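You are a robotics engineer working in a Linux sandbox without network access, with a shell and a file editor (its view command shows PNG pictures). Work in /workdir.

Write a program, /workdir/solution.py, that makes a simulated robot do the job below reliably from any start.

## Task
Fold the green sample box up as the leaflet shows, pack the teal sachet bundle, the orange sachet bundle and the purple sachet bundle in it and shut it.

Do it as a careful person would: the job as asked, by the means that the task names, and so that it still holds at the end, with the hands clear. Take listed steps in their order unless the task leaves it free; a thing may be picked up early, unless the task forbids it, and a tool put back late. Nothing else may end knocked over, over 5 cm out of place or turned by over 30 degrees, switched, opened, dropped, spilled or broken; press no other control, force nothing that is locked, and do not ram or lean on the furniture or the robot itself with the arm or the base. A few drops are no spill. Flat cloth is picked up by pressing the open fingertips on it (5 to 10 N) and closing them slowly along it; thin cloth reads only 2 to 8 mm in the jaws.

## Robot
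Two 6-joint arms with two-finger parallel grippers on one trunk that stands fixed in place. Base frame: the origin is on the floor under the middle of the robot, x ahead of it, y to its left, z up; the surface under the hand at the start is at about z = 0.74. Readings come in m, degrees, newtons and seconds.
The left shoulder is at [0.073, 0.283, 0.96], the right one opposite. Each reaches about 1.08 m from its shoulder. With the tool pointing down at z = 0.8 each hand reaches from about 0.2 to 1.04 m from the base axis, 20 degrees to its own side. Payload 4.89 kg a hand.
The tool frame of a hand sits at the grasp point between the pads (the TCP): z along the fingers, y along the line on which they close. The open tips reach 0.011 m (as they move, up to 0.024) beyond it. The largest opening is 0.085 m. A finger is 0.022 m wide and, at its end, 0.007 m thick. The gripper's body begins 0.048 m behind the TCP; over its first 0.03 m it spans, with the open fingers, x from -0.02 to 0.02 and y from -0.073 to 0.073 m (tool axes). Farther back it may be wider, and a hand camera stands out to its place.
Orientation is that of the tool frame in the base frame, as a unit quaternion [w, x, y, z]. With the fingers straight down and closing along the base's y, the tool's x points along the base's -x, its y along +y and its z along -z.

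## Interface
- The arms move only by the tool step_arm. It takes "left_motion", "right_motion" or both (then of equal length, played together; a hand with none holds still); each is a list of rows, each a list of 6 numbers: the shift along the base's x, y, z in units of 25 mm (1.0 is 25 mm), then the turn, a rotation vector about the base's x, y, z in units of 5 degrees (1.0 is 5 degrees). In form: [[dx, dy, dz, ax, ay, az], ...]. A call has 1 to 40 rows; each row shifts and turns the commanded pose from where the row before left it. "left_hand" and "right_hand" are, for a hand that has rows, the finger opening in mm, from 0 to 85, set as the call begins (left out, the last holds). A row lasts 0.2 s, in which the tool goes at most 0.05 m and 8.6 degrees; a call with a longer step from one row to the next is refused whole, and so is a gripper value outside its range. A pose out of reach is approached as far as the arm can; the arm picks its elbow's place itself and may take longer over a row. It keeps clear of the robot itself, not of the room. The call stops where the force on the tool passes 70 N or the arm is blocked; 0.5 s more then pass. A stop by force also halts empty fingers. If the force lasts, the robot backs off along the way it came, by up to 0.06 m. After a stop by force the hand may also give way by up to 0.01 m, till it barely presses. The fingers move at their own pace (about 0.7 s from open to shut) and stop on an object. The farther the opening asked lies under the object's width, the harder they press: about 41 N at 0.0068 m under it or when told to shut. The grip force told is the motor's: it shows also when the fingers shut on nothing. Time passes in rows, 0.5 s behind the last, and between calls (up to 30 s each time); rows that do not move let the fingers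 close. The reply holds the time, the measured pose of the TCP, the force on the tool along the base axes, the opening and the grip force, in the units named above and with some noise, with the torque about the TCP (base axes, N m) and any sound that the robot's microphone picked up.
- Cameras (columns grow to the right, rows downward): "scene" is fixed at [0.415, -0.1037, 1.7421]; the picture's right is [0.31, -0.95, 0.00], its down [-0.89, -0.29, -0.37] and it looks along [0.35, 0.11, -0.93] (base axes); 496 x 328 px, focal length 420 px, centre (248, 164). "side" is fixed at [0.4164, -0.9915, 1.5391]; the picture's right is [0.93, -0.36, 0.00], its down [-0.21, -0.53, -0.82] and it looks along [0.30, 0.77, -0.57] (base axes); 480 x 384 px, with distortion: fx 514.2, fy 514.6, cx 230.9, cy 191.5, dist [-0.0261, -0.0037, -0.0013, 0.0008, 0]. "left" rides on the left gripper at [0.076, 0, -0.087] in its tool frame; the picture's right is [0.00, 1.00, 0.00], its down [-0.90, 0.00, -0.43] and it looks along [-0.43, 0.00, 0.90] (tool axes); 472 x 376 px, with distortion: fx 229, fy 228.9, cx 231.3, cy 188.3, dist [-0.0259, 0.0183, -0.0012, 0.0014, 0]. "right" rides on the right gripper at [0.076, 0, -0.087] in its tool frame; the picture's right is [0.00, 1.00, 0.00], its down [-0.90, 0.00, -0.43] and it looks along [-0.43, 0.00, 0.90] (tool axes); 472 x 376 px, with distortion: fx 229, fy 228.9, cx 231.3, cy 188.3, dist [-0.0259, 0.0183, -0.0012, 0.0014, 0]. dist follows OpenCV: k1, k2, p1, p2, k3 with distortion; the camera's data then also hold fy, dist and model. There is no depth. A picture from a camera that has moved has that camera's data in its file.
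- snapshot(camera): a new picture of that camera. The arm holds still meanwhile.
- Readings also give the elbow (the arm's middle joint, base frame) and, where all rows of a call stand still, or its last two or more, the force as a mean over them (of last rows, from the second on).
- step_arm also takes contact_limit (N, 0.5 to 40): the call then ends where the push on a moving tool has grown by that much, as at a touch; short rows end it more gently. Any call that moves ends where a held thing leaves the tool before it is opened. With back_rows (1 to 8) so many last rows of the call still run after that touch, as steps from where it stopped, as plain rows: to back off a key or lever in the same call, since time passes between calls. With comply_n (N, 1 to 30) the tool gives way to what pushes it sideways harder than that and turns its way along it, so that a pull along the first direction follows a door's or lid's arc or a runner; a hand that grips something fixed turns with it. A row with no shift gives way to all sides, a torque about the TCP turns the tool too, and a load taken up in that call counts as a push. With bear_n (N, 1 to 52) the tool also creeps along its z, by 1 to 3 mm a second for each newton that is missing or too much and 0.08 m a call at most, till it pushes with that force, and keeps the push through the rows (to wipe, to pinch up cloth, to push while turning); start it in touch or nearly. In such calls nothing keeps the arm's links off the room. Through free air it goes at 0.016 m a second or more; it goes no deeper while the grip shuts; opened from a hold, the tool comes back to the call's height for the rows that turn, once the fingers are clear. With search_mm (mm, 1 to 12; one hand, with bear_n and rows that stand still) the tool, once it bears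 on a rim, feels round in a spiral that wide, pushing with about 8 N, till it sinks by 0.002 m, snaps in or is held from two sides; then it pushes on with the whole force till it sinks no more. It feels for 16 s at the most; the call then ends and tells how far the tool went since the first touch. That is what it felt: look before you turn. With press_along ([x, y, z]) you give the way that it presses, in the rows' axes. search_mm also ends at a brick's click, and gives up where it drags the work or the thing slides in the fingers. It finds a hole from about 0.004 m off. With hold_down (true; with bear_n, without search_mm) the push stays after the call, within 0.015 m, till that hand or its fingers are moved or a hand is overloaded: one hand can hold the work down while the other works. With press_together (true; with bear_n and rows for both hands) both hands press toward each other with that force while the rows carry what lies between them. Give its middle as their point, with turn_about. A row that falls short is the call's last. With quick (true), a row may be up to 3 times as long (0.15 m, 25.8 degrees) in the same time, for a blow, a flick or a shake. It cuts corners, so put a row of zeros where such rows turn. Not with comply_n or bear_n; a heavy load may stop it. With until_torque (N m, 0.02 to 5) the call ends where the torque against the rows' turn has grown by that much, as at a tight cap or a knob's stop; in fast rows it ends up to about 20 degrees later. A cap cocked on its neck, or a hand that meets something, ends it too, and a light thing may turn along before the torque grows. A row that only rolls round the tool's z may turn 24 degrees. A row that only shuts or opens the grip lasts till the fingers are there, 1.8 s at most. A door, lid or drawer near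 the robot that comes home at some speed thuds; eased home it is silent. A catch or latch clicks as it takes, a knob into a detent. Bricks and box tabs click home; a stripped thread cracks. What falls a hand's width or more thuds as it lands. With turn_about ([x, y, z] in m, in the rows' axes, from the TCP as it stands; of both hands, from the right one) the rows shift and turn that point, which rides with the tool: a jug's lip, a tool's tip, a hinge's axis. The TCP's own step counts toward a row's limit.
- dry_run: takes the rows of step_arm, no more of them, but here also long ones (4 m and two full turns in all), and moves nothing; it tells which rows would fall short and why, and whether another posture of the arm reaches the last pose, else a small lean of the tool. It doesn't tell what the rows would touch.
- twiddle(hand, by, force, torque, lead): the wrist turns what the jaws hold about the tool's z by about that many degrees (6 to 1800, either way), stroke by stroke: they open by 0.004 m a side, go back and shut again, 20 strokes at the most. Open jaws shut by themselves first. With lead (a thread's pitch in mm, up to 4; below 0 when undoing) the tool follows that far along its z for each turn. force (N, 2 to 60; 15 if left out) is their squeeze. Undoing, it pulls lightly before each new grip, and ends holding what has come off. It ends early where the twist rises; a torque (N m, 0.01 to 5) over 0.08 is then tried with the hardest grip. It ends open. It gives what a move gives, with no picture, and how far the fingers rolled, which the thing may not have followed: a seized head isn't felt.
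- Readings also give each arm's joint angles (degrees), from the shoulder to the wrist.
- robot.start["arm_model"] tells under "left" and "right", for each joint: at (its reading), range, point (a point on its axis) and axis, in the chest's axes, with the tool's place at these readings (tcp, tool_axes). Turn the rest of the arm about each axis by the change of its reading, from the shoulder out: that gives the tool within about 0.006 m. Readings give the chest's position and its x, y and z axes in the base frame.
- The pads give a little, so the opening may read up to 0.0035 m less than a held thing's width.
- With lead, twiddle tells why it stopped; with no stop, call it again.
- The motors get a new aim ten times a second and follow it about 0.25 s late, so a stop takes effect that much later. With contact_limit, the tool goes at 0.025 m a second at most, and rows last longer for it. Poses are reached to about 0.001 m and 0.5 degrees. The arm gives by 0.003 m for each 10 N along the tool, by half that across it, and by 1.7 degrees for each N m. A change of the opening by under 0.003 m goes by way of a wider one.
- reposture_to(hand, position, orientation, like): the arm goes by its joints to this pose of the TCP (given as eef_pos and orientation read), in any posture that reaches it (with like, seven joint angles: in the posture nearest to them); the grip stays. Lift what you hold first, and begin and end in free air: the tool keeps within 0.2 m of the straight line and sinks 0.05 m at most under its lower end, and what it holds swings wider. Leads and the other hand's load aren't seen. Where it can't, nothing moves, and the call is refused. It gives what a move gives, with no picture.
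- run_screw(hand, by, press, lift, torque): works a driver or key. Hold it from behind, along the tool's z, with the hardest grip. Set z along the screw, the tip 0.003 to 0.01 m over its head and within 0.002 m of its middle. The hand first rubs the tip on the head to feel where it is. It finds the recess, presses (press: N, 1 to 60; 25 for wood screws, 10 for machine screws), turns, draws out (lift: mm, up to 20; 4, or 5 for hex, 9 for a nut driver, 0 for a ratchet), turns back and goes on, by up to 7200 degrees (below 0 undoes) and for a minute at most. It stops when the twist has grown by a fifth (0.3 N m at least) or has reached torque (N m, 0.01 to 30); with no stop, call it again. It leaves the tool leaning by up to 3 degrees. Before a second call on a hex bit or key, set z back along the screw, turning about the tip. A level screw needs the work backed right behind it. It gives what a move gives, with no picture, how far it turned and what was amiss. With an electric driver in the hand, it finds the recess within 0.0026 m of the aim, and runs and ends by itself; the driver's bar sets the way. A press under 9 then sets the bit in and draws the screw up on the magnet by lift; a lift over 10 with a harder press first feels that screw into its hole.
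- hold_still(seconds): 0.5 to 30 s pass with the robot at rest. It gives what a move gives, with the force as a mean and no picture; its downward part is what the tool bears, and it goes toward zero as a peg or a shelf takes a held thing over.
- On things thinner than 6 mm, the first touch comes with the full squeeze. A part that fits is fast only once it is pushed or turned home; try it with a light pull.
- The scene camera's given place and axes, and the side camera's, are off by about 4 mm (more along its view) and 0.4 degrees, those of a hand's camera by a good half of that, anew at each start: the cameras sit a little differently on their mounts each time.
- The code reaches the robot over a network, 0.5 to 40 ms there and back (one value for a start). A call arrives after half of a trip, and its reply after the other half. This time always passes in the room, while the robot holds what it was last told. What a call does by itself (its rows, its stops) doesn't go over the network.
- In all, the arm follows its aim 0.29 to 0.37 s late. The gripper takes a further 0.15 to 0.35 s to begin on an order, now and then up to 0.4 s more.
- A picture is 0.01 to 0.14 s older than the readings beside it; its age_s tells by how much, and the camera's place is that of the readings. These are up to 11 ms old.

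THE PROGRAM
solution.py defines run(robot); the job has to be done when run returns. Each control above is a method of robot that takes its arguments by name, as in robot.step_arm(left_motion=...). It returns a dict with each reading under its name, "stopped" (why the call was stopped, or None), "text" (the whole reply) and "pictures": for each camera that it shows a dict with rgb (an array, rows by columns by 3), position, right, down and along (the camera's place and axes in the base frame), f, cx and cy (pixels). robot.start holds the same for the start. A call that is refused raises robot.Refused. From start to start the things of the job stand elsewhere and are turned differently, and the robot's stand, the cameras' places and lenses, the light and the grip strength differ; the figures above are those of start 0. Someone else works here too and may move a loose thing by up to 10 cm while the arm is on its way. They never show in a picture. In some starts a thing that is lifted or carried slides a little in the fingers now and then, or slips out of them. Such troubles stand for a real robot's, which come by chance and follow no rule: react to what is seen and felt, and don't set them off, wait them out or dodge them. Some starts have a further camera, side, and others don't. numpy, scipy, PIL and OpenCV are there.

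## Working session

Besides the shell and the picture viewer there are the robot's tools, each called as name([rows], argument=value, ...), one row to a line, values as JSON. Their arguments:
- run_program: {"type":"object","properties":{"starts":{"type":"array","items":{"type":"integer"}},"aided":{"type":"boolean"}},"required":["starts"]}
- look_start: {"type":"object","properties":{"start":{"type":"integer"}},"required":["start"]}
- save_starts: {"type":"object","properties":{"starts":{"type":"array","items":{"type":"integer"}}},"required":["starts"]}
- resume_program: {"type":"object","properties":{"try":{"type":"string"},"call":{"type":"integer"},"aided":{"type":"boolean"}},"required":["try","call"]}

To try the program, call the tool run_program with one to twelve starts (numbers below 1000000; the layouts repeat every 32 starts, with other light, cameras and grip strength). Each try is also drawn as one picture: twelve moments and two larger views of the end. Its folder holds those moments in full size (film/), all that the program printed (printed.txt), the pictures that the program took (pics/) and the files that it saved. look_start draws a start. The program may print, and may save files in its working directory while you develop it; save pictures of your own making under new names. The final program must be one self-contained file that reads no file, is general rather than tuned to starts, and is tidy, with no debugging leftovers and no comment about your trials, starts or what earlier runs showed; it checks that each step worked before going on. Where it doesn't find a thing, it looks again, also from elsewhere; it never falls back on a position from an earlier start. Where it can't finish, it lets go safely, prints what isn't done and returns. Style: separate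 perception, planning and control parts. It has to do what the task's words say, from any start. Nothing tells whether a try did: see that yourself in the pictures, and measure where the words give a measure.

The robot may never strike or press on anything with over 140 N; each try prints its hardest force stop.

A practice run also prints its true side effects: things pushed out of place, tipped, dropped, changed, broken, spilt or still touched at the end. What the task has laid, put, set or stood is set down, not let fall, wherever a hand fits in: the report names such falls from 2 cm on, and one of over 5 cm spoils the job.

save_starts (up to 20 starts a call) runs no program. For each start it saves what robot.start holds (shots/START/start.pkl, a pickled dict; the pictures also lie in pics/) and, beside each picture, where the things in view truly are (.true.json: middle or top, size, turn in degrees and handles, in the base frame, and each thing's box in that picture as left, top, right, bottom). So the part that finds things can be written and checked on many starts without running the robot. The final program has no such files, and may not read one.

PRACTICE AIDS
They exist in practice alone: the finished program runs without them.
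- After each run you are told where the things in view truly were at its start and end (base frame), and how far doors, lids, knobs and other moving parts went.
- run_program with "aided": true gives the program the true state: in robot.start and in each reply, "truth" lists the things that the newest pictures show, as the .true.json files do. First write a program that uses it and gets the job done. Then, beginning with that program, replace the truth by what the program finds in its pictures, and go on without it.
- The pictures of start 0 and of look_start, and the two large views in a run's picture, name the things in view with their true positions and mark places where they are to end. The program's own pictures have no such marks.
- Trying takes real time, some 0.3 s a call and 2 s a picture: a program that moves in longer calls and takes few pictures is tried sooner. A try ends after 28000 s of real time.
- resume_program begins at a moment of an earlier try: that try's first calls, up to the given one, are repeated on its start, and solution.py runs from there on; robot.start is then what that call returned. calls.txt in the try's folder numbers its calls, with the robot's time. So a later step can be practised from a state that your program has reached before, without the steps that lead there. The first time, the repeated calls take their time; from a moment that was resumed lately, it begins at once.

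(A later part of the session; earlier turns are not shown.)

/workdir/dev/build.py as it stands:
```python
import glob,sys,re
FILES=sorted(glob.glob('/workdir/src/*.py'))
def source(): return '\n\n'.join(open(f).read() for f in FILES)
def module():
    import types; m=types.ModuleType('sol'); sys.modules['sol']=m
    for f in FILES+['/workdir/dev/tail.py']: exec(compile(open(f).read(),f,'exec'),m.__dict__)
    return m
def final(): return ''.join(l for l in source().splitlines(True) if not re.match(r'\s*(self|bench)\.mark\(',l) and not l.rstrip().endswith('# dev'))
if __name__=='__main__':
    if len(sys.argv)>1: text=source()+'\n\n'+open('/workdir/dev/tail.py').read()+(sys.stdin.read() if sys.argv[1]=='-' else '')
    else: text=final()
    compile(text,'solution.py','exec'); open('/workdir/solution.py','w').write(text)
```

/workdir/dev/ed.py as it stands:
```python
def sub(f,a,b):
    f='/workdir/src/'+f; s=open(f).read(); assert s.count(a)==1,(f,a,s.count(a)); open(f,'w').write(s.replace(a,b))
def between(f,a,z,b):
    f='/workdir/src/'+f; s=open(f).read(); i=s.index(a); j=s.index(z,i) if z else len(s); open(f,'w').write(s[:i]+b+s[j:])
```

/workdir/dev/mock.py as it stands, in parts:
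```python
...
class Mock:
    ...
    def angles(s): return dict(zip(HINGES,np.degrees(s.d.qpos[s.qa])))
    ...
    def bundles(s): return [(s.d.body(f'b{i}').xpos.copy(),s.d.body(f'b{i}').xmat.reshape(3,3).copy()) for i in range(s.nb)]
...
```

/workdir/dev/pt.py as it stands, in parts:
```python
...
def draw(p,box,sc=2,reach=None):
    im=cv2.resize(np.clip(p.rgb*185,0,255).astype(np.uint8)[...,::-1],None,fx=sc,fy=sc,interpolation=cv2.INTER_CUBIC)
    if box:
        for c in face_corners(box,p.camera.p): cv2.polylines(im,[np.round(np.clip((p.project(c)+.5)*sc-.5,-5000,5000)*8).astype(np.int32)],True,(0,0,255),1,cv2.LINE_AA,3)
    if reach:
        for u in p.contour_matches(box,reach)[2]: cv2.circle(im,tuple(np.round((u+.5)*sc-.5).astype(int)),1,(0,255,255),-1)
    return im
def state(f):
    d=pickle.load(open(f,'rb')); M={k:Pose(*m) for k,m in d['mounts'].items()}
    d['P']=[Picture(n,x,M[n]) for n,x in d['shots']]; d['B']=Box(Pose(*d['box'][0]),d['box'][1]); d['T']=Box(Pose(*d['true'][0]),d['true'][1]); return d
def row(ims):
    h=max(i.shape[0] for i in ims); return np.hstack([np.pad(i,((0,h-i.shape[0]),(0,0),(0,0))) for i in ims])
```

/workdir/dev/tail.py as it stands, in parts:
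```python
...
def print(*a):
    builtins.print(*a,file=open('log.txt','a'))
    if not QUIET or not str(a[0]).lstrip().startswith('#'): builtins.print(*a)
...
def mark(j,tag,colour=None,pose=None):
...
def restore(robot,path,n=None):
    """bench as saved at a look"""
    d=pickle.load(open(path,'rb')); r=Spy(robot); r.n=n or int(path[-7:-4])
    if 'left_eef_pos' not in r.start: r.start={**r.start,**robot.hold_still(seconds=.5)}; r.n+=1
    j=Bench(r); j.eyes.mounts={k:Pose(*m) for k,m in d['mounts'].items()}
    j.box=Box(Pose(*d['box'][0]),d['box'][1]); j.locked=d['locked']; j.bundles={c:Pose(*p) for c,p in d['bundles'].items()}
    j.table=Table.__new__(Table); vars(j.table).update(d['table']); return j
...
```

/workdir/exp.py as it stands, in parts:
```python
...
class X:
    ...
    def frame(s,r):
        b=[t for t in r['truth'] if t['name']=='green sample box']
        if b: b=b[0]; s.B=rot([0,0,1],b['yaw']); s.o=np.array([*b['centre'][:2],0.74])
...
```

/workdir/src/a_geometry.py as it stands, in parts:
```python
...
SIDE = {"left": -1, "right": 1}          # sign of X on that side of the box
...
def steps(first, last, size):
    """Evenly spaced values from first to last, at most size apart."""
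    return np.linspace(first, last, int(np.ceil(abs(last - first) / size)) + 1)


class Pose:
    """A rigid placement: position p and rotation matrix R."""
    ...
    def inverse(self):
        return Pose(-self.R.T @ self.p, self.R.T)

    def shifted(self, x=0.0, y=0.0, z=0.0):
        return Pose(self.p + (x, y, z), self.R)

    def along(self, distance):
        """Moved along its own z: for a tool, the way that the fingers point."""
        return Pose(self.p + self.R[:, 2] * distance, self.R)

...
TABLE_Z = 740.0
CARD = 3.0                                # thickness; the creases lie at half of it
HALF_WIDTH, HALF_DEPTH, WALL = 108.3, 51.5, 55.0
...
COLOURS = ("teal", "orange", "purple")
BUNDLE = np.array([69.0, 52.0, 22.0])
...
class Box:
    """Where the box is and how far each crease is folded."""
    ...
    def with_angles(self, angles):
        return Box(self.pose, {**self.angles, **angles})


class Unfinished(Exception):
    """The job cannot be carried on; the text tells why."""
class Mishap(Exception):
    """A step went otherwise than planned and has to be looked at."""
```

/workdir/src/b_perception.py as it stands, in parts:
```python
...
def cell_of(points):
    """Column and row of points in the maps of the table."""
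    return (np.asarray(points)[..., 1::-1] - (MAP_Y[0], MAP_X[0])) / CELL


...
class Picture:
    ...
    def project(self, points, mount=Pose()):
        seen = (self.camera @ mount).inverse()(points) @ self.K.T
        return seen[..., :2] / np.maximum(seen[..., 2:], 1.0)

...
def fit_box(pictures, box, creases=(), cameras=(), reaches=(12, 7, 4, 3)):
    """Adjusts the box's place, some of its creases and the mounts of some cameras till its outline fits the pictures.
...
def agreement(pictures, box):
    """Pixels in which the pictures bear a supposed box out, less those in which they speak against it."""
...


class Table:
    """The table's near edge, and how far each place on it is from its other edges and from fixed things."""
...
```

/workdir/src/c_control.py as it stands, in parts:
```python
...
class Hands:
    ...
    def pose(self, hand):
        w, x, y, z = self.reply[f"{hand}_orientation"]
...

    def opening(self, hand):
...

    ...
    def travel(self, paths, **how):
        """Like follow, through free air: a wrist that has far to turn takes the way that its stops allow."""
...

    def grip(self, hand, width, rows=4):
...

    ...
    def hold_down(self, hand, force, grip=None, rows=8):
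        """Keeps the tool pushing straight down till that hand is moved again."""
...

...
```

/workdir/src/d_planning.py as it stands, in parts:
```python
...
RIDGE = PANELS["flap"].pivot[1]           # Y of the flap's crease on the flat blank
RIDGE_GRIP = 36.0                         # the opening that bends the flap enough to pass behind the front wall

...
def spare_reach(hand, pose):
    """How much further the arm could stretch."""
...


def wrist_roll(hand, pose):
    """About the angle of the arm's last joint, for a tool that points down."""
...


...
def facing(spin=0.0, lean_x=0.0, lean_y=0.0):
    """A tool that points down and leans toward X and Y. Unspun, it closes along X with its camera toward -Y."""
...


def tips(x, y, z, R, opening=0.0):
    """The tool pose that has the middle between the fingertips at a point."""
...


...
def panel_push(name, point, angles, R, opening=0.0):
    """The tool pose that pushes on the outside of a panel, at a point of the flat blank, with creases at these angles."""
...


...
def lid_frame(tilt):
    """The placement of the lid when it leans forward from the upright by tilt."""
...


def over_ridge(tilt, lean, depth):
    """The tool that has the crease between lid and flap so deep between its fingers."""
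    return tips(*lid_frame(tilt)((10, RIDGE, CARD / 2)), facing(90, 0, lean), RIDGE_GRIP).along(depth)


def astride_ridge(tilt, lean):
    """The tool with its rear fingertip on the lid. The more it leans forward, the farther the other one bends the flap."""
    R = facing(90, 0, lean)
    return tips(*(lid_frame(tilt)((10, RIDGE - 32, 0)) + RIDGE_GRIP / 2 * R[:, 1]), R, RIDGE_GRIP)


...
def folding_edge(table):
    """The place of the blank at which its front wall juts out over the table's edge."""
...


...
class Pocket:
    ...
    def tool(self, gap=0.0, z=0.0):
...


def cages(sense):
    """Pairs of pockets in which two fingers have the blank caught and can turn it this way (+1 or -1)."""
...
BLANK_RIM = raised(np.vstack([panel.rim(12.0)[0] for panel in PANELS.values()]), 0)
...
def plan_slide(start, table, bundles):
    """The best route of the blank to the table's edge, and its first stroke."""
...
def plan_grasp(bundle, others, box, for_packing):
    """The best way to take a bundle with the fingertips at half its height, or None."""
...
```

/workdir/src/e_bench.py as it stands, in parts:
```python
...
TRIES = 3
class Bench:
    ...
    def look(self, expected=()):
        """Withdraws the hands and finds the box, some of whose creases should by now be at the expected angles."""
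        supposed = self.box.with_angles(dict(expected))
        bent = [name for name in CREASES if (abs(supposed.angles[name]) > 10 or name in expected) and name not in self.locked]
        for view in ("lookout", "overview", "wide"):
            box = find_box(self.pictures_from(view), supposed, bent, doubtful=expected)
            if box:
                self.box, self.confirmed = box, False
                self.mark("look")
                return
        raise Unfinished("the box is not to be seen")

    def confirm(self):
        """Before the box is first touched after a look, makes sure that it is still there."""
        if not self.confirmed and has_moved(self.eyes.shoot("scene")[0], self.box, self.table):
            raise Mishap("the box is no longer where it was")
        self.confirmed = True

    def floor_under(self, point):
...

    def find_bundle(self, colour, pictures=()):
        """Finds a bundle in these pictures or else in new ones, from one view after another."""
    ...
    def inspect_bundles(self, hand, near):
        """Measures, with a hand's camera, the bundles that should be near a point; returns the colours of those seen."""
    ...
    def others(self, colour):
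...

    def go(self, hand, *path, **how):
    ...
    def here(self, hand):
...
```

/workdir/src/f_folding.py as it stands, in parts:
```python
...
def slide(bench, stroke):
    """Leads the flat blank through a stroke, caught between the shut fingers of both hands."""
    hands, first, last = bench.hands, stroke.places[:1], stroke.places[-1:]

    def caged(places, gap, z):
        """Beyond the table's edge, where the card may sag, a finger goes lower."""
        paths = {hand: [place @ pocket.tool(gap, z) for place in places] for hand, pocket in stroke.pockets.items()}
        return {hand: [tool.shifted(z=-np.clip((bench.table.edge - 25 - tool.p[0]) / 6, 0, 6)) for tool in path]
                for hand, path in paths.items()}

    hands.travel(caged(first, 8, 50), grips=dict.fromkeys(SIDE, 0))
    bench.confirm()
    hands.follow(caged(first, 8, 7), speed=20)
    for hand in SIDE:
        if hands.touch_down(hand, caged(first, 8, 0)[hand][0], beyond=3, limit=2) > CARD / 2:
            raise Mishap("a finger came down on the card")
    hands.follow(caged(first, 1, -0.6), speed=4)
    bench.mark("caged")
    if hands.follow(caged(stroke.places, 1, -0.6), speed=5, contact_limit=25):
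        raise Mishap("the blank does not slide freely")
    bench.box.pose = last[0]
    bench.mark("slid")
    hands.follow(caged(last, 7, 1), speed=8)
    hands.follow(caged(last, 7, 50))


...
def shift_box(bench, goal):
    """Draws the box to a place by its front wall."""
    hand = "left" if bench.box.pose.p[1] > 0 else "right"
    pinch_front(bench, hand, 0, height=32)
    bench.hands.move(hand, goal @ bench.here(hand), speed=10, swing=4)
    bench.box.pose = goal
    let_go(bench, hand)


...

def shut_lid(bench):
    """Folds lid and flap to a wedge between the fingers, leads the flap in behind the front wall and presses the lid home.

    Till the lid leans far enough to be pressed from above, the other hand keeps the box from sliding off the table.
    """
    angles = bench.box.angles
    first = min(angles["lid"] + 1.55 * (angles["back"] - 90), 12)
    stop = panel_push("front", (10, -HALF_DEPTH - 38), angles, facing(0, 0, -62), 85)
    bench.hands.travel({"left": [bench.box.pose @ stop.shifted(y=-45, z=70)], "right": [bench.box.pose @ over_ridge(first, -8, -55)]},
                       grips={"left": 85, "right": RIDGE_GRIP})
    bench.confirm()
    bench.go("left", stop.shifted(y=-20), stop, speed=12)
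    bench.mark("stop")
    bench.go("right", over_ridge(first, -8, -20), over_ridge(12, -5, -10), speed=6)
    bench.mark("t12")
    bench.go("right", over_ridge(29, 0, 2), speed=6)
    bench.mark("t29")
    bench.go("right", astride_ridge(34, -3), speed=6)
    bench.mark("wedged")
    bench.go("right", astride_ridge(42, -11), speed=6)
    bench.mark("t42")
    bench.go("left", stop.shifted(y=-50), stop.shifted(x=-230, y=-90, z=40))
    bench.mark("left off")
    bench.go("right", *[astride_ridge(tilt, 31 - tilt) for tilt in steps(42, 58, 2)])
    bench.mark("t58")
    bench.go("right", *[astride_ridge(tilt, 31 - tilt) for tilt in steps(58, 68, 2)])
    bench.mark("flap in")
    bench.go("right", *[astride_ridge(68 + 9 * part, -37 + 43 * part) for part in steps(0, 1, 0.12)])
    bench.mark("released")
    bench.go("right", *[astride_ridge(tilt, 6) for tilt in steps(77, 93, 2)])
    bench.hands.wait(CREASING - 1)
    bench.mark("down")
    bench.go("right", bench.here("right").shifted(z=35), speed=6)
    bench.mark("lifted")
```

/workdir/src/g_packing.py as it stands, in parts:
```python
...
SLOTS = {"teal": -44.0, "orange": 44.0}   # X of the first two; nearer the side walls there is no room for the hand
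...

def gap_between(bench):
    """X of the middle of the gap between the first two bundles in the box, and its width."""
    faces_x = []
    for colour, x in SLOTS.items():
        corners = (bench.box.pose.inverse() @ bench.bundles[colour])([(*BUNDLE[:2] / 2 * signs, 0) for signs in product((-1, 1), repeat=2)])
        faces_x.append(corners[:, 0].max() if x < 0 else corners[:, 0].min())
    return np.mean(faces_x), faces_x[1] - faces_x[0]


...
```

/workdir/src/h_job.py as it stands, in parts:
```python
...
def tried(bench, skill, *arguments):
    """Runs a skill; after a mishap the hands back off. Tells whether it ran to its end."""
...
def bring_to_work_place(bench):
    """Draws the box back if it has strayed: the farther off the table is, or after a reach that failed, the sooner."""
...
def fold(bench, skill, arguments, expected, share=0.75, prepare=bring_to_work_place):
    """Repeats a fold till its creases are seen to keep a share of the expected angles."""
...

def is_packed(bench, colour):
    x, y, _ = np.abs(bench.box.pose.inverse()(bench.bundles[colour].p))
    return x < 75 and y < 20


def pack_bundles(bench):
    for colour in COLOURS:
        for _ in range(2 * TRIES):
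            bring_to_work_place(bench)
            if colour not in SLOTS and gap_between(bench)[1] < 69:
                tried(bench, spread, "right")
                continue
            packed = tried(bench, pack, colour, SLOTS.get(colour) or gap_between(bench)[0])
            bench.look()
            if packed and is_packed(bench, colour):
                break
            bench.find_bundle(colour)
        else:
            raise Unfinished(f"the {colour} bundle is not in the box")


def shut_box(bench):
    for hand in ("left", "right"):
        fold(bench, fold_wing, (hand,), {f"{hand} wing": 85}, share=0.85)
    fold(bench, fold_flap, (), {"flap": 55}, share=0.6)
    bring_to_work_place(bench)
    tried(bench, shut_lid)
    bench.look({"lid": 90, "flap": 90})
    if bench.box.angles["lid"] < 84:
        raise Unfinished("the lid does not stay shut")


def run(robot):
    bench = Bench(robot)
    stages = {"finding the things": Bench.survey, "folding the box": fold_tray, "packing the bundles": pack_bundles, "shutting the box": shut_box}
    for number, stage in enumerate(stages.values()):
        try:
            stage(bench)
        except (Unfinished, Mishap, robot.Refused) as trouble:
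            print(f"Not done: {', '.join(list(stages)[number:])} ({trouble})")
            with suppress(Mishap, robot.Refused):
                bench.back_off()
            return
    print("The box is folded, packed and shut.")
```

resume_program(try="047_start22", call=328, aided=true)

```text
start 22: the program ran to its end; ended at 710 s after 44 calls; force stops 0; side effects: none; picture: runs/051_start22/film.png
truly, at the start (base frame, m): green sample box middle [0.752, -0.021, 0.741], turned -67.0 degrees; teal sachet bundle middle [0.996, 0.259, 0.751], turned 124.0 degrees; green sample box inside top [0.756, -0.02, 0.743], turned -67.0 degrees; orange sachet bundle middle [0.826, 0.293, 0.751], turned -156.0 degrees; purple sachet bundle middle [0.91, -0.363, 0.751], turned 117.0 degrees; green sample box left inner wall middle [0.675, 0.16, 0.741], turned to 0.0 degrees (shut 90.0, open 0.0); green sample box left wall top middle [0.686, 0.132, 0.741], turned to 0.0 degrees (shut 90.0, open 0.0); green sample box left front ear middle [0.631, 0.065, 0.741], turned to -0.0 degrees (shut 90.0, open 0.0); green sample box left outer wall middle [0.698, 0.104, 0.741], turned to -0.0 degrees (shut 90.0, open 0.0); green sample box left back ear middle [0.773, 0.126, 0.741], turned to 0.0 degrees (shut 90.0, open 0.0); green sample box right front ear middle [0.731, -0.169, 0.741], turned to -0.0 degrees (shut 90.0, open 0.0); green sample box right inner wall middle [0.829, -0.202, 0.741], turned to 0.0 degrees (shut 90.0, open 0.0); green sample box right wall top middle [0.818, -0.175, 0.741], turned to 0.0 degrees (shut 90.0, open 0.0); green sample box right outer wall middle [0.805, -0.146, 0.741], turned to -0.0 degrees (shut 90.0,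 open 0.0); green sample box left lid wing middle [0.85, 0.148, 0.741], turned to 0.0 degrees (shut 90.0, open 0.0); green sample box front wall middle [0.679, -0.052, 0.741], turned to 0.0 degrees (shut 90.0, open 0.0)
truly, at the end (base frame, m): green sample box middle [0.702, -0.028, 0.741], turned -90.0 degrees; teal sachet bundle middle [0.707, 0.038, 0.754], turned 176.0 degrees; green sample box inside top [0.706, -0.028, 0.743], turned -90.0 degrees; orange sachet bundle middle [0.704, -0.098, 0.754], turned 180.0 degrees; purple sachet bundle middle [0.704, -0.033, 0.754], turned -179.0 degrees; green sample box left wall top middle [0.702, 0.077, 0.797], turned to 82.9 degrees (shut 90.0, open 0.0); green sample box right wall top middle [0.702, -0.133, 0.796], turned to 92.2 degrees (shut 90.0, open 0.0); green sample box left lid wing middle [0.702, 0.07, 0.775], turned to 88.8 degrees (shut 90.0, open 0.0); green sample box right lid wing middle [0.703, -0.125, 0.775], turned to 88.8 degrees (shut 90.0, open 0.0); green sample box left inner wall middle [0.702, 0.074, 0.771], turned to 96.3 degrees (shut 90.0, open 0.0); green sample box left outer wall middle [0.702, 0.081, 0.769], turned to 89.5 degrees (shut 90.0, open 0.0); green sample box right outer wall middle [0.702, -0.136, 0.769], turned to 89.5 degrees (shut 90.0, open 0.0); green sample box right inner wall middle [0.702, -0.129, 0.77], turned to 87.0 degrees (shut 90.0, open 0.0); green sample box right back ear middle [0.731, -0.133, 0.767], turned to 89.4 degrees (shut 90.0, open 0.0); green sample box lid middle [0.702, -0.028, 0.795], turned to 90.0 degrees (shut 90.0, open 0.0); green sample box tuck flap middle [0.653, -0.028, 0.77], turned to 89.2 degrees (shut 90.0, open 0.0)
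truly, parts that move: green sample box left inner wall turns from 90 (shut) to 0 (open) degrees: 0 at the start, 0 to 96.4 on the way, 96.3 at the end; green sample box left wall top turns from 90 (shut) to 0 (open) degrees: 0 at the start, 0 to 82.9 on the way, 82.9 at the end; green sample box left front ear turns from 90 (shut) to 0 (open) degrees: -0 at the start, -0 to -0 on the way, -0 at the end; green sample box left outer wall turns from 90 (shut) to 0 (open) degrees: -0 at the start, -0 to 89.5 on the way, 89.5 at the end; green sample box left back ear turns from 90 (shut) to 0 (open) degrees: 0 at the start, 0 to 89.7 on the way, 89.5 at the end; green sample box right front ear turns from 90 (shut) to 0 (open) degrees: -0 at the start, -0 to -0 on the way, -0 at the end; green sample box right inner wall turns from 90 (shut) to 0 (open) degrees: 0 at the start, 0 to 95.6 on the way, 87 at the end; green sample box right wall top turns from 90 (shut) to 0 (open) degrees: 0 at the start, 0 to 92.3 on the way, 92.2 at the end
.1  0. ] FR [ 0.2 -0.2  0.2] sp180
#336 657s b true in box [71.5  2.5 14. ] yaw-0 t0 
#338 660s dragged d[-0.5  1.6 -0.5] yaw-0 t0 front=91 back=83 flap=57 rw=79 FL [ 0.  -0.1  0.1] FR [0.1 0.1 0.1] sp287
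#338 660s b true in box [68.5  2.5 14. ] yaw-0 t0 
#338 660s b true in box [ 4.5  3.6 14. ] yaw1 t0 
#343 666s touch -0.3 d[-0.5  1.6 -0.5] yaw-0 t0 front=91 back=83 flap=57 lw=85 FL [-0.3 -0.2 -0.2] FR [-0.  -0.1  0.3] sp212
#343 666s b true in box [-65.5   7.7  14. ] yaw-4 t0 
#345 668s dragged d[-0.5  1.6 -0.5] yaw-0 t0 front=91 back=83 flap=57 lw=85 FL [ 0.4 -0.3  0.3] FR [-0.2  0.1 -0.3] sp218
#345 668s b true in box [-65.5   6.7  14. ] yaw-4 t0 
#345 668s b true in box [ 4.5  3.6 14. ] yaw1 t0 
#350 672S LOOK [703.3 -29.2] -89.9 err[-0.6  1.3] 0.2 ov0.85 front=94/91? back=82/83? flap=56/57 lw=85/85 rw=82/79 cpu6
#353 680s stop d[-0.2  1.7 -0.5] yaw-0 t0 front=91 back=83 flap=57 FL [-0.8 -0.2 -0.2] FR [ 0.2 -0.   0.6] sp112
#354 683s t12 d[-0.2  1.7 -0.5] yaw-0 t0 front=91 back=91 lid=8 flap=70 rw=79 FL [-0.5  0.2  0.7] FR [0.  0.8 1. ] sp112
#355 684s t29 d[-0.2  1.7 -0.5] yaw-0 t0 front=91 back=91 lid=22 flap=79 lw=85 rw=79 FL [-0.1  0.  -0.2] FR [-1.3  0.8  2.9] sp144
#356 686s wedged d[-0.2  1.7 -0.5] yaw-0 t0 front=91 back=91 lid=31 flap=114 lw=85 rw=83 FL [-0.4  1.1  0.3] FR [-0.4 -1.3  5. ] sp154
#358 687s t42 d[-1.2  1.7 -0.5] yaw-0 t0 front=91 back=91 lid=39 flap=112 lw=87 rw=87 FL [0.2 1.1 0.1] FR [ 0.3 -1.6  3. ] sp190
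#359 690s left off d[-1.2  1.7 -0.5] yaw-0 t0 front=91 back=91 lid=39 flap=112 lw=87 rw=87 FL [-0.8  0.2 -1.2] FR [-0.2 -1.9  3.6] sp293
#360 693s t58 d[-1.2  2.7 -0.5] yaw-0 t0 front=91 back=91 lid=55 flap=111 lw=88 rw=88 FL [-0.5 -0.1  0.2] FR [ 0.4 -1.1  2.3] sp217
#361 695s flap in d[-1.2  4.7 -0.5] yaw-0 t0 front=91 back=91 lid=65 flap=109 lw=88 rw=88 FL [-0.2 -1.1 -0.1] FR [-0.2 -1.2  2.9] sp287
   #363 STOP stopped in row 5 (right hand): the held thing left the tool; the commanded pose is now the
#364 698s released d[-2.2  5.7 -0.5] yaw-0 t0 front=84 back=91 lid=73 flap=98 lw=88 rw=88 FL [-0.4  0.2  0.3] FR [0.5 1.1 9.3] sp170
#366 704s down d[-1.2 -1.3 -0.5] yaw-0 t0 front=84 back=91 lid=90 flap=89 lw=89 rw=89 FL [-0.   0.1 -0. ] FR [-0.2 -0.5  3.3] sp170
#368 706s lifted d[-1.2 -1.3 -0.5] yaw-0 t0 front=84 back=91 lid=90 flap=89 lw=89 rw=89 FL [ 0.7  0.3 -0.6] FR [-0.1  0.1 -0.6] sp168
#372 710S LOOK [701.4 -28.6] -89.7 err[-1.   0.6] -0.3 ov0.88 front=89/84? back=91/91? lid=81/90 flap=90/89 lw=85/89 rw=82/89 cpu12
```

```bash
cd /workdir; sed -i 's/^RIDGE_GRIP = 36.0/RIDGE_GRIP = 31.0/' src/d_planning.py; sed -i 's/31 - tilt/29 - tilt/; s/astride_ridge(34, -3)/astride_ridge(34, -5)/; s/astride_ridge(42, -11)/astride_ridge(42, -13)/; s/-37 + 43 \* part/-39 + 45 * part/' src/f_folding.py; python3 dev/build.py - <<'E'
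def run(robot):
    j=restore(robot,'/workdir/runs/048_start22/state_332.pkl',328); j.look(); bench=j
    R=facing(0,0,-24)
    for col,x,f in (('orange',66,4),('teal',-62,2)):
        s=np.sign(x)
        bench.go('right',tips(x,4,95,R),grip=0)
        bench.go('right',tips(x,4,33,R),speed=20)
        bench.hands.hold_down('right',f,rows=4)
        j.mark(f'touch'); j.mark('b',col)
        bench.go('right',bench.here('right').shifted(x=-12*s),speed=3,bear_n=f,press_along=[0,0,-1])
        j.mark('dragged'); j.mark('b',col); j.mark('b','purple')
        bench.go('right',bench.here('right').shifted(z=65))
    j.look()
    tried(j,shut_lid); j.look({"lid": 90, "flap": 90})
E
```

```text
(no output)
```

resume_program(try="047_start22", call=328, aided=true)

```text
start 22: the program ran to its end; ended at 705 s after 37 calls; force stops 0; side effects: none; picture: runs/052_start22/film.png
truly, at the start (base frame, m): green sample box middle [0.752, -0.021, 0.741], turned -67.0 degrees; teal sachet bundle middle [0.996, 0.259, 0.751], turned 124.0 degrees; green sample box inside top [0.756, -0.02, 0.743], turned -67.0 degrees; orange sachet bundle middle [0.826, 0.293, 0.751], turned -156.0 degrees; purple sachet bundle middle [0.91, -0.363, 0.751], turned 117.0 degrees; green sample box left inner wall middle [0.675, 0.16, 0.741], turned to 0.0 degrees (shut 90.0, open 0.0); green sample box left wall top middle [0.686, 0.132, 0.741], turned to 0.0 degrees (shut 90.0, open 0.0); green sample box left front ear middle [0.631, 0.065, 0.741], turned to -0.0 degrees (shut 90.0, open 0.0); green sample box left outer wall middle [0.698, 0.104, 0.741], turned to -0.0 degrees (shut 90.0, open 0.0); green sample box left back ear middle [0.773, 0.126, 0.741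], turned to 0.0 degrees (shut 90.0, open 0.0); green sample box right front ear middle [0.731, -0.169, 0.741], turned to -0.0 degrees (shut 90.0, open 0.0); green sample box right inner wall middle [0.829, -0.202, 0.741], turned to 0.0 degrees (shut 90.0, open 0.0); green sample box right wall top middle [0.818, -0.175, 0.741], turned to 0.0 degrees (shut 90.0, open 0.0); green sample box right outer wall middle [0.805, -0.146, 0.741], turned to -0.0 degrees (shut 90.0, open 0.0); green sample box left lid wing middle [0.85, 0.148, 0.741], turned to 0.0 degrees (shut 90.0, open 0.0); green sample box front wall middle [0.679, -0.052, 0.741], turned to 0.0 degrees (shut 90.0, open 0.0)
truly, at the end (base frame, m): green sample box middle [0.707, -0.029, 0.741], turned -89.0 degrees; teal sachet bundle middle [0.712, 0.028, 0.754], turned 176.0 degrees; green sample box inside top [0.711, -0.029, 0.743], turned -89.0 degrees; orange sachet bundle middle [0.709, -0.091, 0.754], turned -180.0 degrees; purple sachet bundle middle [0.709, -0.034, 0.754], turned -178.0 degrees; green sample box left wall top middle [0.706, 0.077, 0.797], turned to 82.9 degrees (shut 90.0, open 0.0); green sample box right wall top middle [0.708, -0.134, 0.796], turned to 92.3 degrees (shut 90.0, open 0.0); green sample box left lid wing middle [0.707, 0.069, 0.775], turned to 88.9 degrees (shut 90.0, open 0.0); green sample box right lid wing middle [0.708, -0.126, 0.775], turned to 88.8 degrees (shut 90.0, open 0.0); green sample box left inner wall middle [0.706, 0.073, 0.771], turned to 96.3 degrees (shut 90.0, open 0.0); green sample box left outer wall middle [0.706, 0.08, 0.769], turned to 89.5 degrees (shut 90.0, open 0.0); green sample box right outer wall middle [0.708, -0.137,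 0.769], turned to 89.5 degrees (shut 90.0, open 0.0); green sample box right inner wall middle [0.708, -0.13, 0.77], turned to 86.9 degrees (shut 90.0, open 0.0); green sample box right back ear middle [0.737, -0.133, 0.767], turned to 89.4 degrees (shut 90.0, open 0.0); green sample box lid middle [0.707, -0.029, 0.795], turned to 90.9 degrees (shut 90.0, open 0.0); green sample box tuck flap middle [0.658, -0.029, 0.768], turned to 88.7 degrees (shut 90.0, open 0.0)
truly, parts that move: green sample box left inner wall turns from 90 (shut) to 0 (open) degrees: 0 at the start, 0 to 96.4 on the way, 96.3 at the end; green sample box left wall top turns from 90 (shut) to 0 (open) degrees: 0 at the start, 0 to 82.9 on the way, 82.9 at the end; green sample box left front ear turns from 90 (shut) to 0 (open) degrees: -0 at the start, -0 to -0 on the way, -0 at the end; green sample box left outer wall turns from 90 (shut) to 0 (open) degrees: -0 at the start, -0 to 89.5 on the way, 89.5 at the end; green sample box left back ear turns from 90 (shut) to 0 (open) degrees: 0 at the start, 0 to 89.7 on the way, 89.5 at the end; green sample box right front ear turns from 90 (shut) to 0 (open) degrees: -0 at the start, -0 to -0 on the way, -0 at the end; green sample box right inner wall turns from 90 (shut) to 0 (open) degrees: 0 at the start, 0 to 95.7 on the way, 86.9 at the end; green sample box right wall top turns from 90 (shut) to 0 (open) degrees: 0 at the start, 0 to 92.3 on the way, 92.3 at the end
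.1 -0.2  0.3] FR [ 0.3 -0.4  2.4] sp180
#335 657s b true in box [71.5  2.5 14. ] yaw-0 t0 
#336 658s dragged d[-0.5  1.6 -0.5] yaw-0 t0 front=91 back=83 flap=57 rw=79 FL [-0.8  0.1  0.2] FR [ 1.4 -0.6  4.1] sp286
#336 658s b true in box [60.5  3.5 14. ] yaw-0 t0 
#336 658s b true in box [ 4.5  3.6 14. ] yaw1 t0 
#340 664s touch d[-0.5  1.6 -0.5] yaw-0 t0 front=91 back=83 flap=57 lw=85 FL [-0.1 -0.2  0.1] FR [-0.1 -0.1 -0.1] sp212
#340 664s b true in box [-65.5   6.7  14. ] yaw-4 t0 
#341 665s dragged d[-0.5  1.6 -0.5] yaw-0 t0 front=91 back=83 flap=57 lw=85 FL [-0.4 -0.2  1. ] FR [-1.4 -0.4  2.7] sp220
#341 665s b true in box [-57.5   7.6  14. ] yaw-4 t0 
#341 665s b true in box [ 4.5  3.6 14. ] yaw1 t0 
#346 669S LOOK [703.4 -29.5] -89.9 err[-0.9  1.2] 0.1 ov0.85 front=94/91? back=82/83? flap=56/57 lw=85/85 rw=82/79 cpu6
#349 676s stop d[-1.5  2.6 -0.5] yaw-0 t0 front=91 back=83 flap=57 FL [-0.1  0.   0.2] FR [ 0.3 -0.4 -0.8] sp112
#350 679s t12 d[-0.5  2.6  0.5] yaw-0 t0 front=91 back=91 lid=7 flap=70 rw=79 FL [ 0.1 -0.2  1. ] FR [0.8 0.6 0.5] sp113
#351 681s t29 d[-0.5  2.6 -0.5] yaw-0 t0 front=91 back=91 lid=21 flap=82 lw=85 rw=79 FL [-1.3  0.5  0. ] FR [0.1 0.8 2.6] sp145
#352 683s wedged d[-0.5  2.6 -0.5] yaw-0 t0 front=91 back=91 lid=30 flap=116 lw=85 rw=82 FL [-0.1 -0.6 -0.6] FR [-0.  -0.5  8.7] sp156
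#353 684s t42 d[-0.5  2.6 -0.5] yaw-0 t0 front=91 back=91 lid=39 flap=119 lw=87 rw=87 FL [ 1.4 -0.1  0.2] FR [ 0.5 -1.1  4.3] sp196
#354 687s left off d[-0.5  2.6 -0.5] yaw-0 t0 front=91 back=91 lid=39 flap=118 lw=87 rw=87 FL [ 0.4 -0.1 -0.3] FR [ 0.2 -2.3  5. ] sp292
#355 689s t58 d[-0.5  3.6 -0.5] yaw-0 t0 front=91 back=91 lid=56 flap=117 lw=88 rw=88 FL [-0.4  0.2 -0.2] FR [ 1.2 -0.8  2.7] sp223
#356 691s flap in d[-0.5  4.6 -0.5] yaw-0 t0 front=91 back=91 lid=65 flap=116 lw=88 rw=88 FL [ 1.3  0.4 -0.3] FR [-0.3 -0.2  2.5] sp291
   #357 STOP stopped in row 7 (right hand): the held thing left the tool; the commanded pose is now the
#358 694s released d[-0.5  3.6 -0.5] yaw1 t0 front=89 back=91 lid=75 flap=101 lw=88 rw=88 FL [-0.1 -0.6 -1. ] FR [ 1.8 -0.7  4.1] sp168
#360 700s down d[-0.5  3.6 -0.5] yaw1 t0 front=89 back=91 lid=91 flap=89 lw=89 rw=89 FL [ 0.1  0.  -0. ] FR [0.1 0.4 3. ] sp168
#361 702s lifted d[-0.5  3.6 -0.5] yaw1 t0 front=89 back=91 lid=91 flap=89 lw=89 rw=89 FL [-0.3 -0.2  0.3] FR [ 0.2 -0.1  0.6] sp166
#365 705S LOOK [705.9 -29.8] -89.5 err[-1.1  1.1] 0.0 ov0.89 front=91/89? back=90/91? lid=83/91 flap=92/89 lw=85/89 rw=82/89 cpu11
```

```bash
cd /workdir; head -12 runs/052_start22/log.txt
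```

```text
#332 647S LOOK [703.4 -29.5] -89.9 err[-0.9  1.2] 0.2 ov0.85 front=94/0? back=82/0? flap=55/57 lw=84/85 rw=82/79 cpu5
#335 657s touch d[-0.5  1.6 -0.5] yaw-0 t0 front=91 back=83 flap=57 rw=79 FL [-0.1 -0.2  0.3] FR [ 0.3 -0.4  2.4] sp180
#335 657s b true in box [71.5  2.5 14. ] yaw-0 t0 
#336 658s dragged d[-0.5  1.6 -0.5] yaw-0 t0 front=91 back=83 flap=57 rw=79 FL [-0.8  0.1  0.2] FR [ 1.4 -0.6  4.1] sp286
#336 658s b true in box [60.5  3.5 14. ] yaw-0 t0 
#336 658s b true in box [ 4.5  3.6 14. ] yaw1 t0 
#340 664s touch d[-0.5  1.6 -0.5] yaw-0 t0 front=91 back=83 flap=57 lw=85 FL [-0.1 -0.2  0.1] FR [-0.1 -0.1 -0.1] sp212
#340 664s b true in box [-65.5   6.7  14. ] yaw-4 t0 
#341 665s dragged d[-0.5  1.6 -0.5] yaw-0 t0 front=91 back=83 flap=57 lw=85 FL [-0.4 -0.2  1. ] FR [-1.4 -0.4  2.7] sp220
#341 665s b true in box [-57.5   7.6  14. ] yaw-4 t0 
#341 665s b true in box [ 4.5  3.6 14. ] yaw1 t0 
#346 669S LOOK [703.4 -29.5] -89.9 err[-0.9  1.2] 0.1 ov0.85 front=94/91? back=82/83? flap=56/57 lw=85/85 rw=82/79 cpu6
```

```bash
cd /workdir/dev; cat > t8.py <<'E'
from pt import *
d=state('/workdir/runs/052_start22/state_365.pkl')
P=d['P']; B=d['B']; T=d['T']
for lid in (70,75,80,85,88,90,92):
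    b=B.with_angles({'lid':lid,'flap':89,'left wing':89,'right wing':89}); print(lid,[agreement([p],b) for p in P])
E0=Box(Pose(*d['ask'][0]),d['ask'][1]).with_angles(d['ask'][2])
bent=['front','back','lid','flap','left wing','right wing']
f=fit_box(P,E0,bent)[0]; print({k:round(f.angles[k]) for k in bent})
ims=[]
for p in P:
    im=draw(p,B.with_angles({'lid':90}),3,reach=4); c=(p.project(B.pose.p+(0,0,30))*3).astype(int); ims.append(im[max(c[1]-200,0):c[1]+200,max(c[0]-230,0):c[0]+230])
cv2.imwrite('a.png',row(ims))
E
python3 t8.py
```

```text
70 [np.float64(2645.0), np.float64(5874.0), np.float64(6054.0)]
75 [np.float64(2643.0), np.float64(6137.0), np.float64(6309.0)]
80 [np.float64(2669.0), np.float64(6435.0), np.float64(6581.0)]
85 [np.float64(2685.0), np.float64(6684.0), np.float64(6875.0)]
88 [np.float64(2693.0), np.float64(6691.0), np.float64(6881.0)]
90 [np.float64(2693.0), np.float64(6696.0), np.float64(6881.0)]
92 [np.float64(2697.0), np.float64(6696.0), np.float64(6881.0)]
{'front': 91, 'back': 90, 'lid': 83, 'flap': 92, 'left wing': 85, 'right wing': 82}
```

View /workdir/dev/a.png

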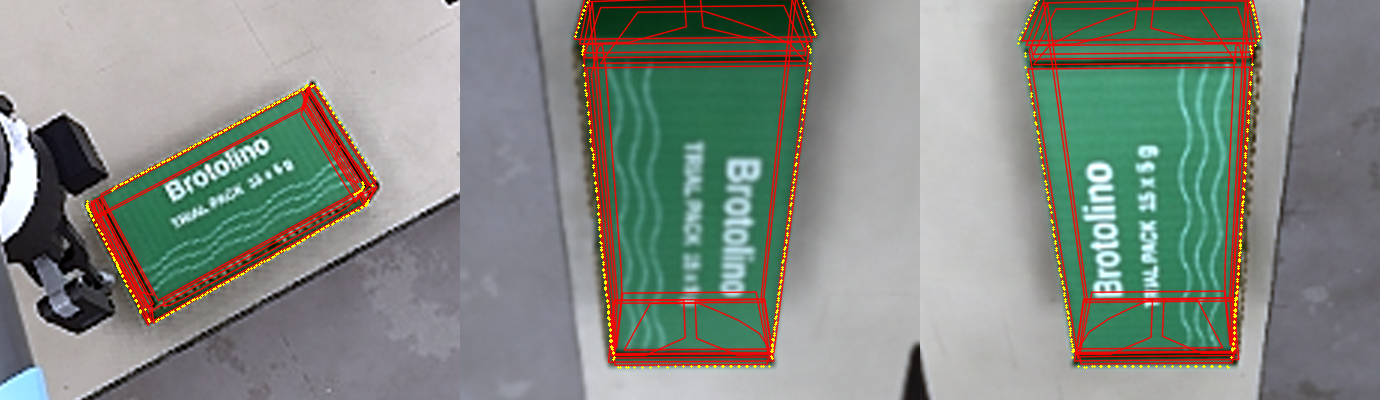

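```bash
cd /workdir/dev; python3 - <<'E'
from ed import *
between('f_folding.py','def shut_lid',None,'''def shut_lid(bench):
    """Folds lid and flap to a wedge between the fingers, leads the flap in behind the front wall and presses the lid home.

    Till the lid leans far enough to be pressed from above, the other hand keeps the box from sliding off the table.
    """
    hands, angles = bench.hands, bench.box.angles
    first = angles["lid"] + 1.55 * (angles["back"] - 90)
    stop = panel_push("front", (10, -HALF_DEPTH - 38), angles, facing(0, 0, -62), 85)
    tipping = [over_ridge(max(tilt, first), depth) for tilt, depth in ((first, -55), (first, -20), (12, -10), (29, 2))]
    wedged = [astride_ridge(tilt, 29 - tilt) for tilt in steps(np.clip(first, 34, 66), 68, 2)]
    if first < 30:
        hands.travel({"left": [bench.box.pose @ stop.shifted(y=-45, z=70)]}, grips={"left": 85})
    hands.travel({"right": [bench.box.pose @ tipping[0]]}, grips={"right": RIDGE_GRIP})
    bench.confirm()
    if first < 30:
        bench.go("left", stop.shifted(y=-20), stop, speed=12)
    bench.go("right", *tipping, *wedged[:5], speed=6)
    bench.mark("wedged")
    if first < 30:
        bench.go("left", stop.shifted(y=-50), stop.shifted(x=-230, y=-90, z=40))
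    bench.go("right", *wedged[4:])
    bench.mark("flap in")
    freed = [astride_ridge(68 + 9 * part, -39 + 45 * part) for part in steps(0, 1, 0.12)]
    bench.go("right", *freed)
    bench.mark("released")
    press_lid(bench)


def press_lid(bench):
    """Presses the lid, whose flap is already behind the front wall, down the last of its way."""
    arc = [astride_ridge(tilt, 6) for tilt in steps(77, 89, 2)]
    bench.go("right", arc[0], grip=RIDGE_GRIP, speed=12)
    bench.go("right", *arc, contact_limit=12)
    bench.hands.hold_down("right", 10, rows=15)
    short = bench.here("right").p[2] - astride_ridge(92, 6).p[2]
    bench.mark(f"down {short:.1f}")
    bench.go("right", bench.here("right").shifted(z=45), speed=8)
    if short > 4:
        raise Mishap("the lid does not go down")
''')
between('d_planning.py','def over_ridge','def astride_ridge','''def over_ridge(tilt, depth):
    """The tool that has the crease between lid and flap so deep between its fingers."""
    lean = np.interp(tilt, [-12, 29, 66], [-8, 0, -37])
    return tips(*lid_frame(tilt)((10, RIDGE, CARD / 2)), facing(90, 0, lean), RIDGE_GRIP).along(depth)


''')
between('g_packing.py','def gap_between',None,'''def footprint(bench, colour):
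    """The corners of a bundle in the box frame."""
    return (bench.box.pose.inverse() @ bench.bundles[colour])([(*BUNDLE[:2] / 2 * signs, 0) for signs in product((-1, 1), repeat=2)])


def gap_between(bench):
    """X of the middle of the gap between the first two bundles in the box, and its width."""
    left, right = sorted((footprint(bench, colour)[:, 0] for colour in SLOTS), key=np.mean)
    return (left.max() + right.min()) / 2, right.min() - left.max()


def spread(bench):
    """Makes room for the third bundle by opening the fingers between the first two."""
    R, middle = facing(0, 0, -14), gap_between(bench)[0]
    bench.go("right", tips(middle, 0, 85, R), grip=0)
    bench.confirm()
    bench.go("right", tips(middle, 0, 33, R), speed=20)
    if bench.go("right", tips(middle, 0, 11, R), speed=5, contact_limit=6):
        raise Mishap("the fingers did not get between the bundles")
    bench.go("right", *[tips(0, 0, 11, R)] * 4, grip=62)
    bench.mark(f"spread {bench.hands.opening('right'):.1f}")
    bench.hands.grip("right", 45, 2)
    bench.go("right", tips(0, 0, 85, R))
    bench.inspect_bundles("right", bench.box.pose.p)


def draw_in(bench, colour):
    """Draws a bundle in the box away from the walls, with the fingertips on its top."""
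    R, (x, y, _) = facing(0, 0, -14), footprint(bench, colour).mean(axis=0)
    bench.go("right", tips(0.9 * x, y, 85, R), grip=0)
    bench.confirm()
    bench.go("right", tips(0.9 * x, y, 33, R), speed=12)
    bench.hands.hold_down("right", 4, rows=5)
    bench.go("right", bench.here("right").shifted(np.clip(x, -58, 58) - x, 2 - y), speed=3, bear_n=4, press_along=[0, 0, -1])
    bench.go("right", bench.here("right").shifted(z=50), tips(0, 0, 85, R), grip=0)
    bench.hands.grip("right", 45, 2)
    bench.inspect_bundles("right", bench.box.pose.p)
''')
between('h_job.py','def is_packed','def run','''def pack_bundles(bench):
    for colour in COLOURS:
        for _ in range(3 * TRIES):
            bring_to_work_place(bench)
            if colour not in SLOTS and gap_between(bench)[1] < 78:
                if not tried(bench, spread):
                    bench.look()
                continue
            packed = tried(bench, pack, colour, SLOTS.get(colour) or gap_between(bench)[0])
            bench.look()
            if not packed:
                bench.find_bundle(colour)
            if bench.floor_under(bench.bundles[colour].p) and (
                    packed or not plan_grasp(bench.bundles[colour], bench.others(colour), bench.box, for_packing=True)):
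                break
        else:
            raise Unfinished(f"the {colour} bundle is not in the box")


def clear_walls(bench):
    """Leaves room between the bundles and the walls for the lid's wings and flap."""
    for _ in range(2 * TRIES):
        corners = {colour: footprint(bench, colour) for colour in COLOURS}
        stray = [colour for colour, points in corners.items() if np.abs(points[:, 0]).max() > 91 or points[:, 1].min() < -43]
        if not stray:
            return
        if not tried(bench, draw_in, stray[0]):
            bench.look()
    raise Unfinished("the bundles leave no room for the lid's wings")


def shut_box(bench):
    clear_walls(bench)
    bench.look()
    for hand in ("left", "right"):
        fold(bench, fold_wing, (hand,), {f"{hand} wing": 85}, share=0.85)
    fold(bench, fold_flap, (), {"flap": 55}, share=0.6)
    for _ in range(TRIES):
        angles = bench.box.angles
        if angles["lid"] < 20:
            bring_to_work_place(bench)
        pressed = tried(bench, press_lid if angles["lid"] > 66 and angles["flap"] > 80 else shut_lid)
        bench.look({"lid": 90, "flap": 90})
        if pressed and bench.box.angles["lid"] > 78 and bench.box.angles["flap"] > 70:
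            return
    raise Unfinished("the lid does not stay shut")


''')
sub('e_bench.py','''                self.box, self.confirmed = box, False
''','''                self.update(box)
                self.confirmed = False
''')
sub('e_bench.py','''    def confirm(self):''','''    def update(self, box):
        """Takes note of a new state of the box; what is packed has moved with it."""
        motion = box.pose @ self.box.pose.inverse()
        self.bundles = {colour: motion @ pose if pose.p[2] > TABLE_Z + 1 else pose for colour, pose in self.bundles.items()}
        self.box = box

    def confirm(self):''')
sub('f_folding.py','''    bench.box.pose = goal
''','''    bench.update(Box(goal, bench.box.angles))
''')
sub('f_folding.py','''    bench.box.pose = last[0]
''','''    bench.update(Box(last[0], bench.box.angles))
''')
E
cat > t9.py <<'E'
from pt import *
d=state('/workdir/runs/047_start12/state_073.pkl')
tb=Table.__new__(Table); vars(tb).update(d['table']); B={c:Pose(*p) for c,p in d['bundles'].items()}
print(d['B'].pose.p,d['B'].pose.yaw,tb.edge,{c:p.p for c,p in B.items()})
try: r,s=plan_slide(d['B'].pose,tb,B); print(len(r),len(s.places))
except Unfinished as e: print(e)
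im=np.clip(tb.room*2,0,255).astype(np.uint8); im=cv2.cvtColor(im,cv2.COLOR_GRAY2BGR)
for p,col in((d['B'].pose,(0,255,0)),(folding_edge(tb),(0,0,255))):
    for c,r in cell_of(p(BLANK_RIM)).astype(int): im[r,c]=col
for p in B.values(): cv2.circle(im,tuple(cell_of(p.p).astype(int)),8,(255,0,0),1)
cv2.imwrite('a.png',cv2.resize(im[::-1,::-1],None,fx=2.5,fy=2.5,interpolation=0))
E
python3 t9.py; cat ../runs/047_start12/log.txt | cut -c1-200
```

```text
[789.1  92.5 740. ] 173.93474561777774 678.0 {'teal': array([741., 377., 740.]), 'orange': array([1021.,  239.,  740.]), 'purple': array([ 896., -360.,  740.])}
the blank cannot be slid to the table's edge
#16 11S SURVEY [867.2 -59.1] 97.6 err[2.  1.4] 0.0 ov0.96  cpu25
   edge 678.0 {'teal': (array([742., 205.]), array([3., 0.])), 'orange': (array([1057.,   50.]), array([ 6., -2.])), 'purple': (array([ 896., -360.]), array([-1., -4.]))}
#18 42s inspect teal 0.87 true in box [278.7  92.1  11. ] yaw-12 t0 err[ 1. -1.  0.] -1
#21 47s gripped 51.9 true in box [278.7  92.1  11. ] yaw-13 t0 
#23 52s set down -0.8 true in box [451.  68.  11.] yaw-13 t0 
#27 57s inspect teal 0.87 true in box [451.  68.  11.] yaw-13 t0 err[ 1. -2.  0.] -1
#31 60S LOOK [867.3 -59.3] 97.5 err[2.2 1.5] 0.1 ov0.96  cpu34
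#33 69s inspect orange 0.75 true in box [  86.2 -196.7   11. ] yaw-23 t0 err[ 0. -1.  0.] 1
park: the orange bundle is no longer where it was
#42 78S LOOK [867.2 -58.7] 97.5 err[1.6 1.5] 0.1 ov0.96  cpu42
#44 86s inspect orange 0.76 true in box [  85.6 -196.7   11. ] yaw-23 t0 err[0. 0. 0.] 1
#47 91s gripped 52.0 true in box [  85.6 -196.7   11. ] yaw-22 t0 
#49 97s set down -1.7 true in box [ 276.  -191.7   11. ] yaw-22 t0 
#53 101s inspect orange 0.77 true in box [ 276.  -191.7   11. ] yaw-22 t0 err[ 0. -1.  0.] 0
#57 104S LOOK [867.2 -58.7] 97.6 err[1.6 1.4] 0.1 ov0.96  cpu47
#63 118s caged d[ 1.8  0.9 -0.5] yaw0 t0  FL [ 0.2  0.2 -0.4] FR [-0.7  0.2 -0.1] sp11
#66 140s slid d[-32.6   7.7   0.5] yaw-4 t0  FL [0.3 0.1 0. ] FR [1.1 2.3 7.4] sp13
#73 147S LOOK [789.1  92.5] 173.9 err[ 1.5 -1.3] 0.1 ov0.96  cpu53
Not done: folding the box, packing the bundles, shutting the box (the blank cannot be slid to the table's edge)
```

View /workdir/dev/a.png

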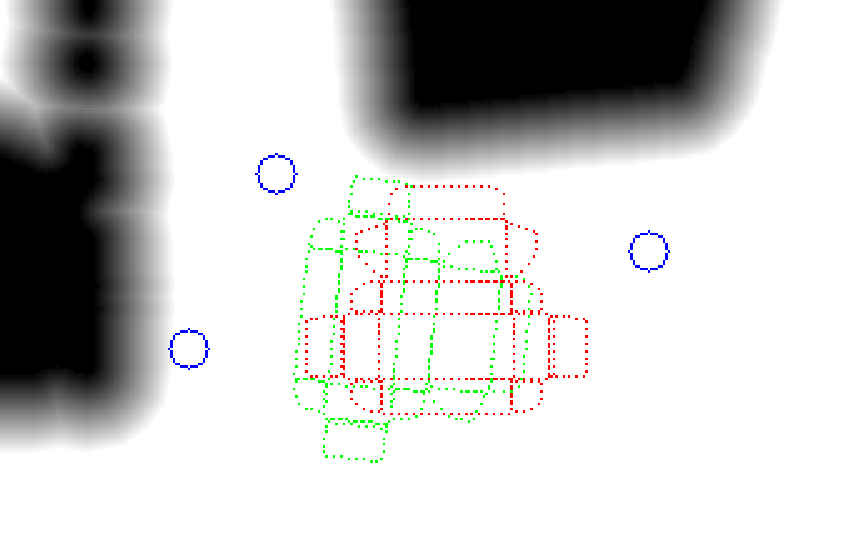

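```bash
cd /workdir/dev; cat > t9.py <<'E'
from pt import *
d=state('/workdir/runs/047_start12/state_073.pkl')
tb=Table.__new__(Table); vars(tb).update(d['table']); B={c:Pose(*p) for c,p in d['bundles'].items()}
p=d['B'].pose
for sense in (1,-1):
  for cage in cages(sense):
    pk=dict(zip(SIDE, sorted(cage, key=lambda pocket: -p((*pocket.point, 0))[1])))
    print(sense,[(h,q.point,(p@q.tool()).p[:2],round(spare_reach(h,(p@q.tool()).shifted(z=40))),round(wrist_roll(h,p@q.tool()))) for h,q in pk.items()])
E
python3 t9.py
```

```text
1 [('left', (159.5, -63.5), array([637.2, 172.5]), 294, 85), ('right', (-159.5, 63.5), array([941. ,  12.5]), -61, 114)]
1 [('left', (159.5, -63.5), array([637.2, 172.5]), 294, 85), ('right', (-127.5, 111), array([904.1, -31.4]), -9, 22)]
1 [('left', (127.5, 111), array([650.6,  -4.4]), 194, -19), ('right', (-127.5, 111), array([904.1, -31.4]), -9, 22)]
1 [('left', (-159.5, -63.5), array([954.4, 138.8]), -17, 87), ('right', (104.5, 211), array([ 662.9, -106.3]), 242, 112)]
-1 [('left', (-159.5, -63.5), array([954.4, 138.8]), -17, 87), ('right', (159.5, 63.5), array([623.7,  46.2]), 190, 125)]
-1 [('left', (-159.5, -63.5), array([954.4, 138.8]), -17, 87), ('right', (127.5, 111), array([650.6,  -4.4]), 199, 31)]
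-1 [('left', (127.5, 111), array([650.6,  -4.4]), 194, -19), ('right', (-127.5, 111), array([904.1, -31.4]), -9, 22)]
-1 [('left', (159.5, -63.5), array([637.2, 172.5]), 294, 85), ('right', (-104.5, 211), array([ 870.7, -128.4]), 59, 107)]
```

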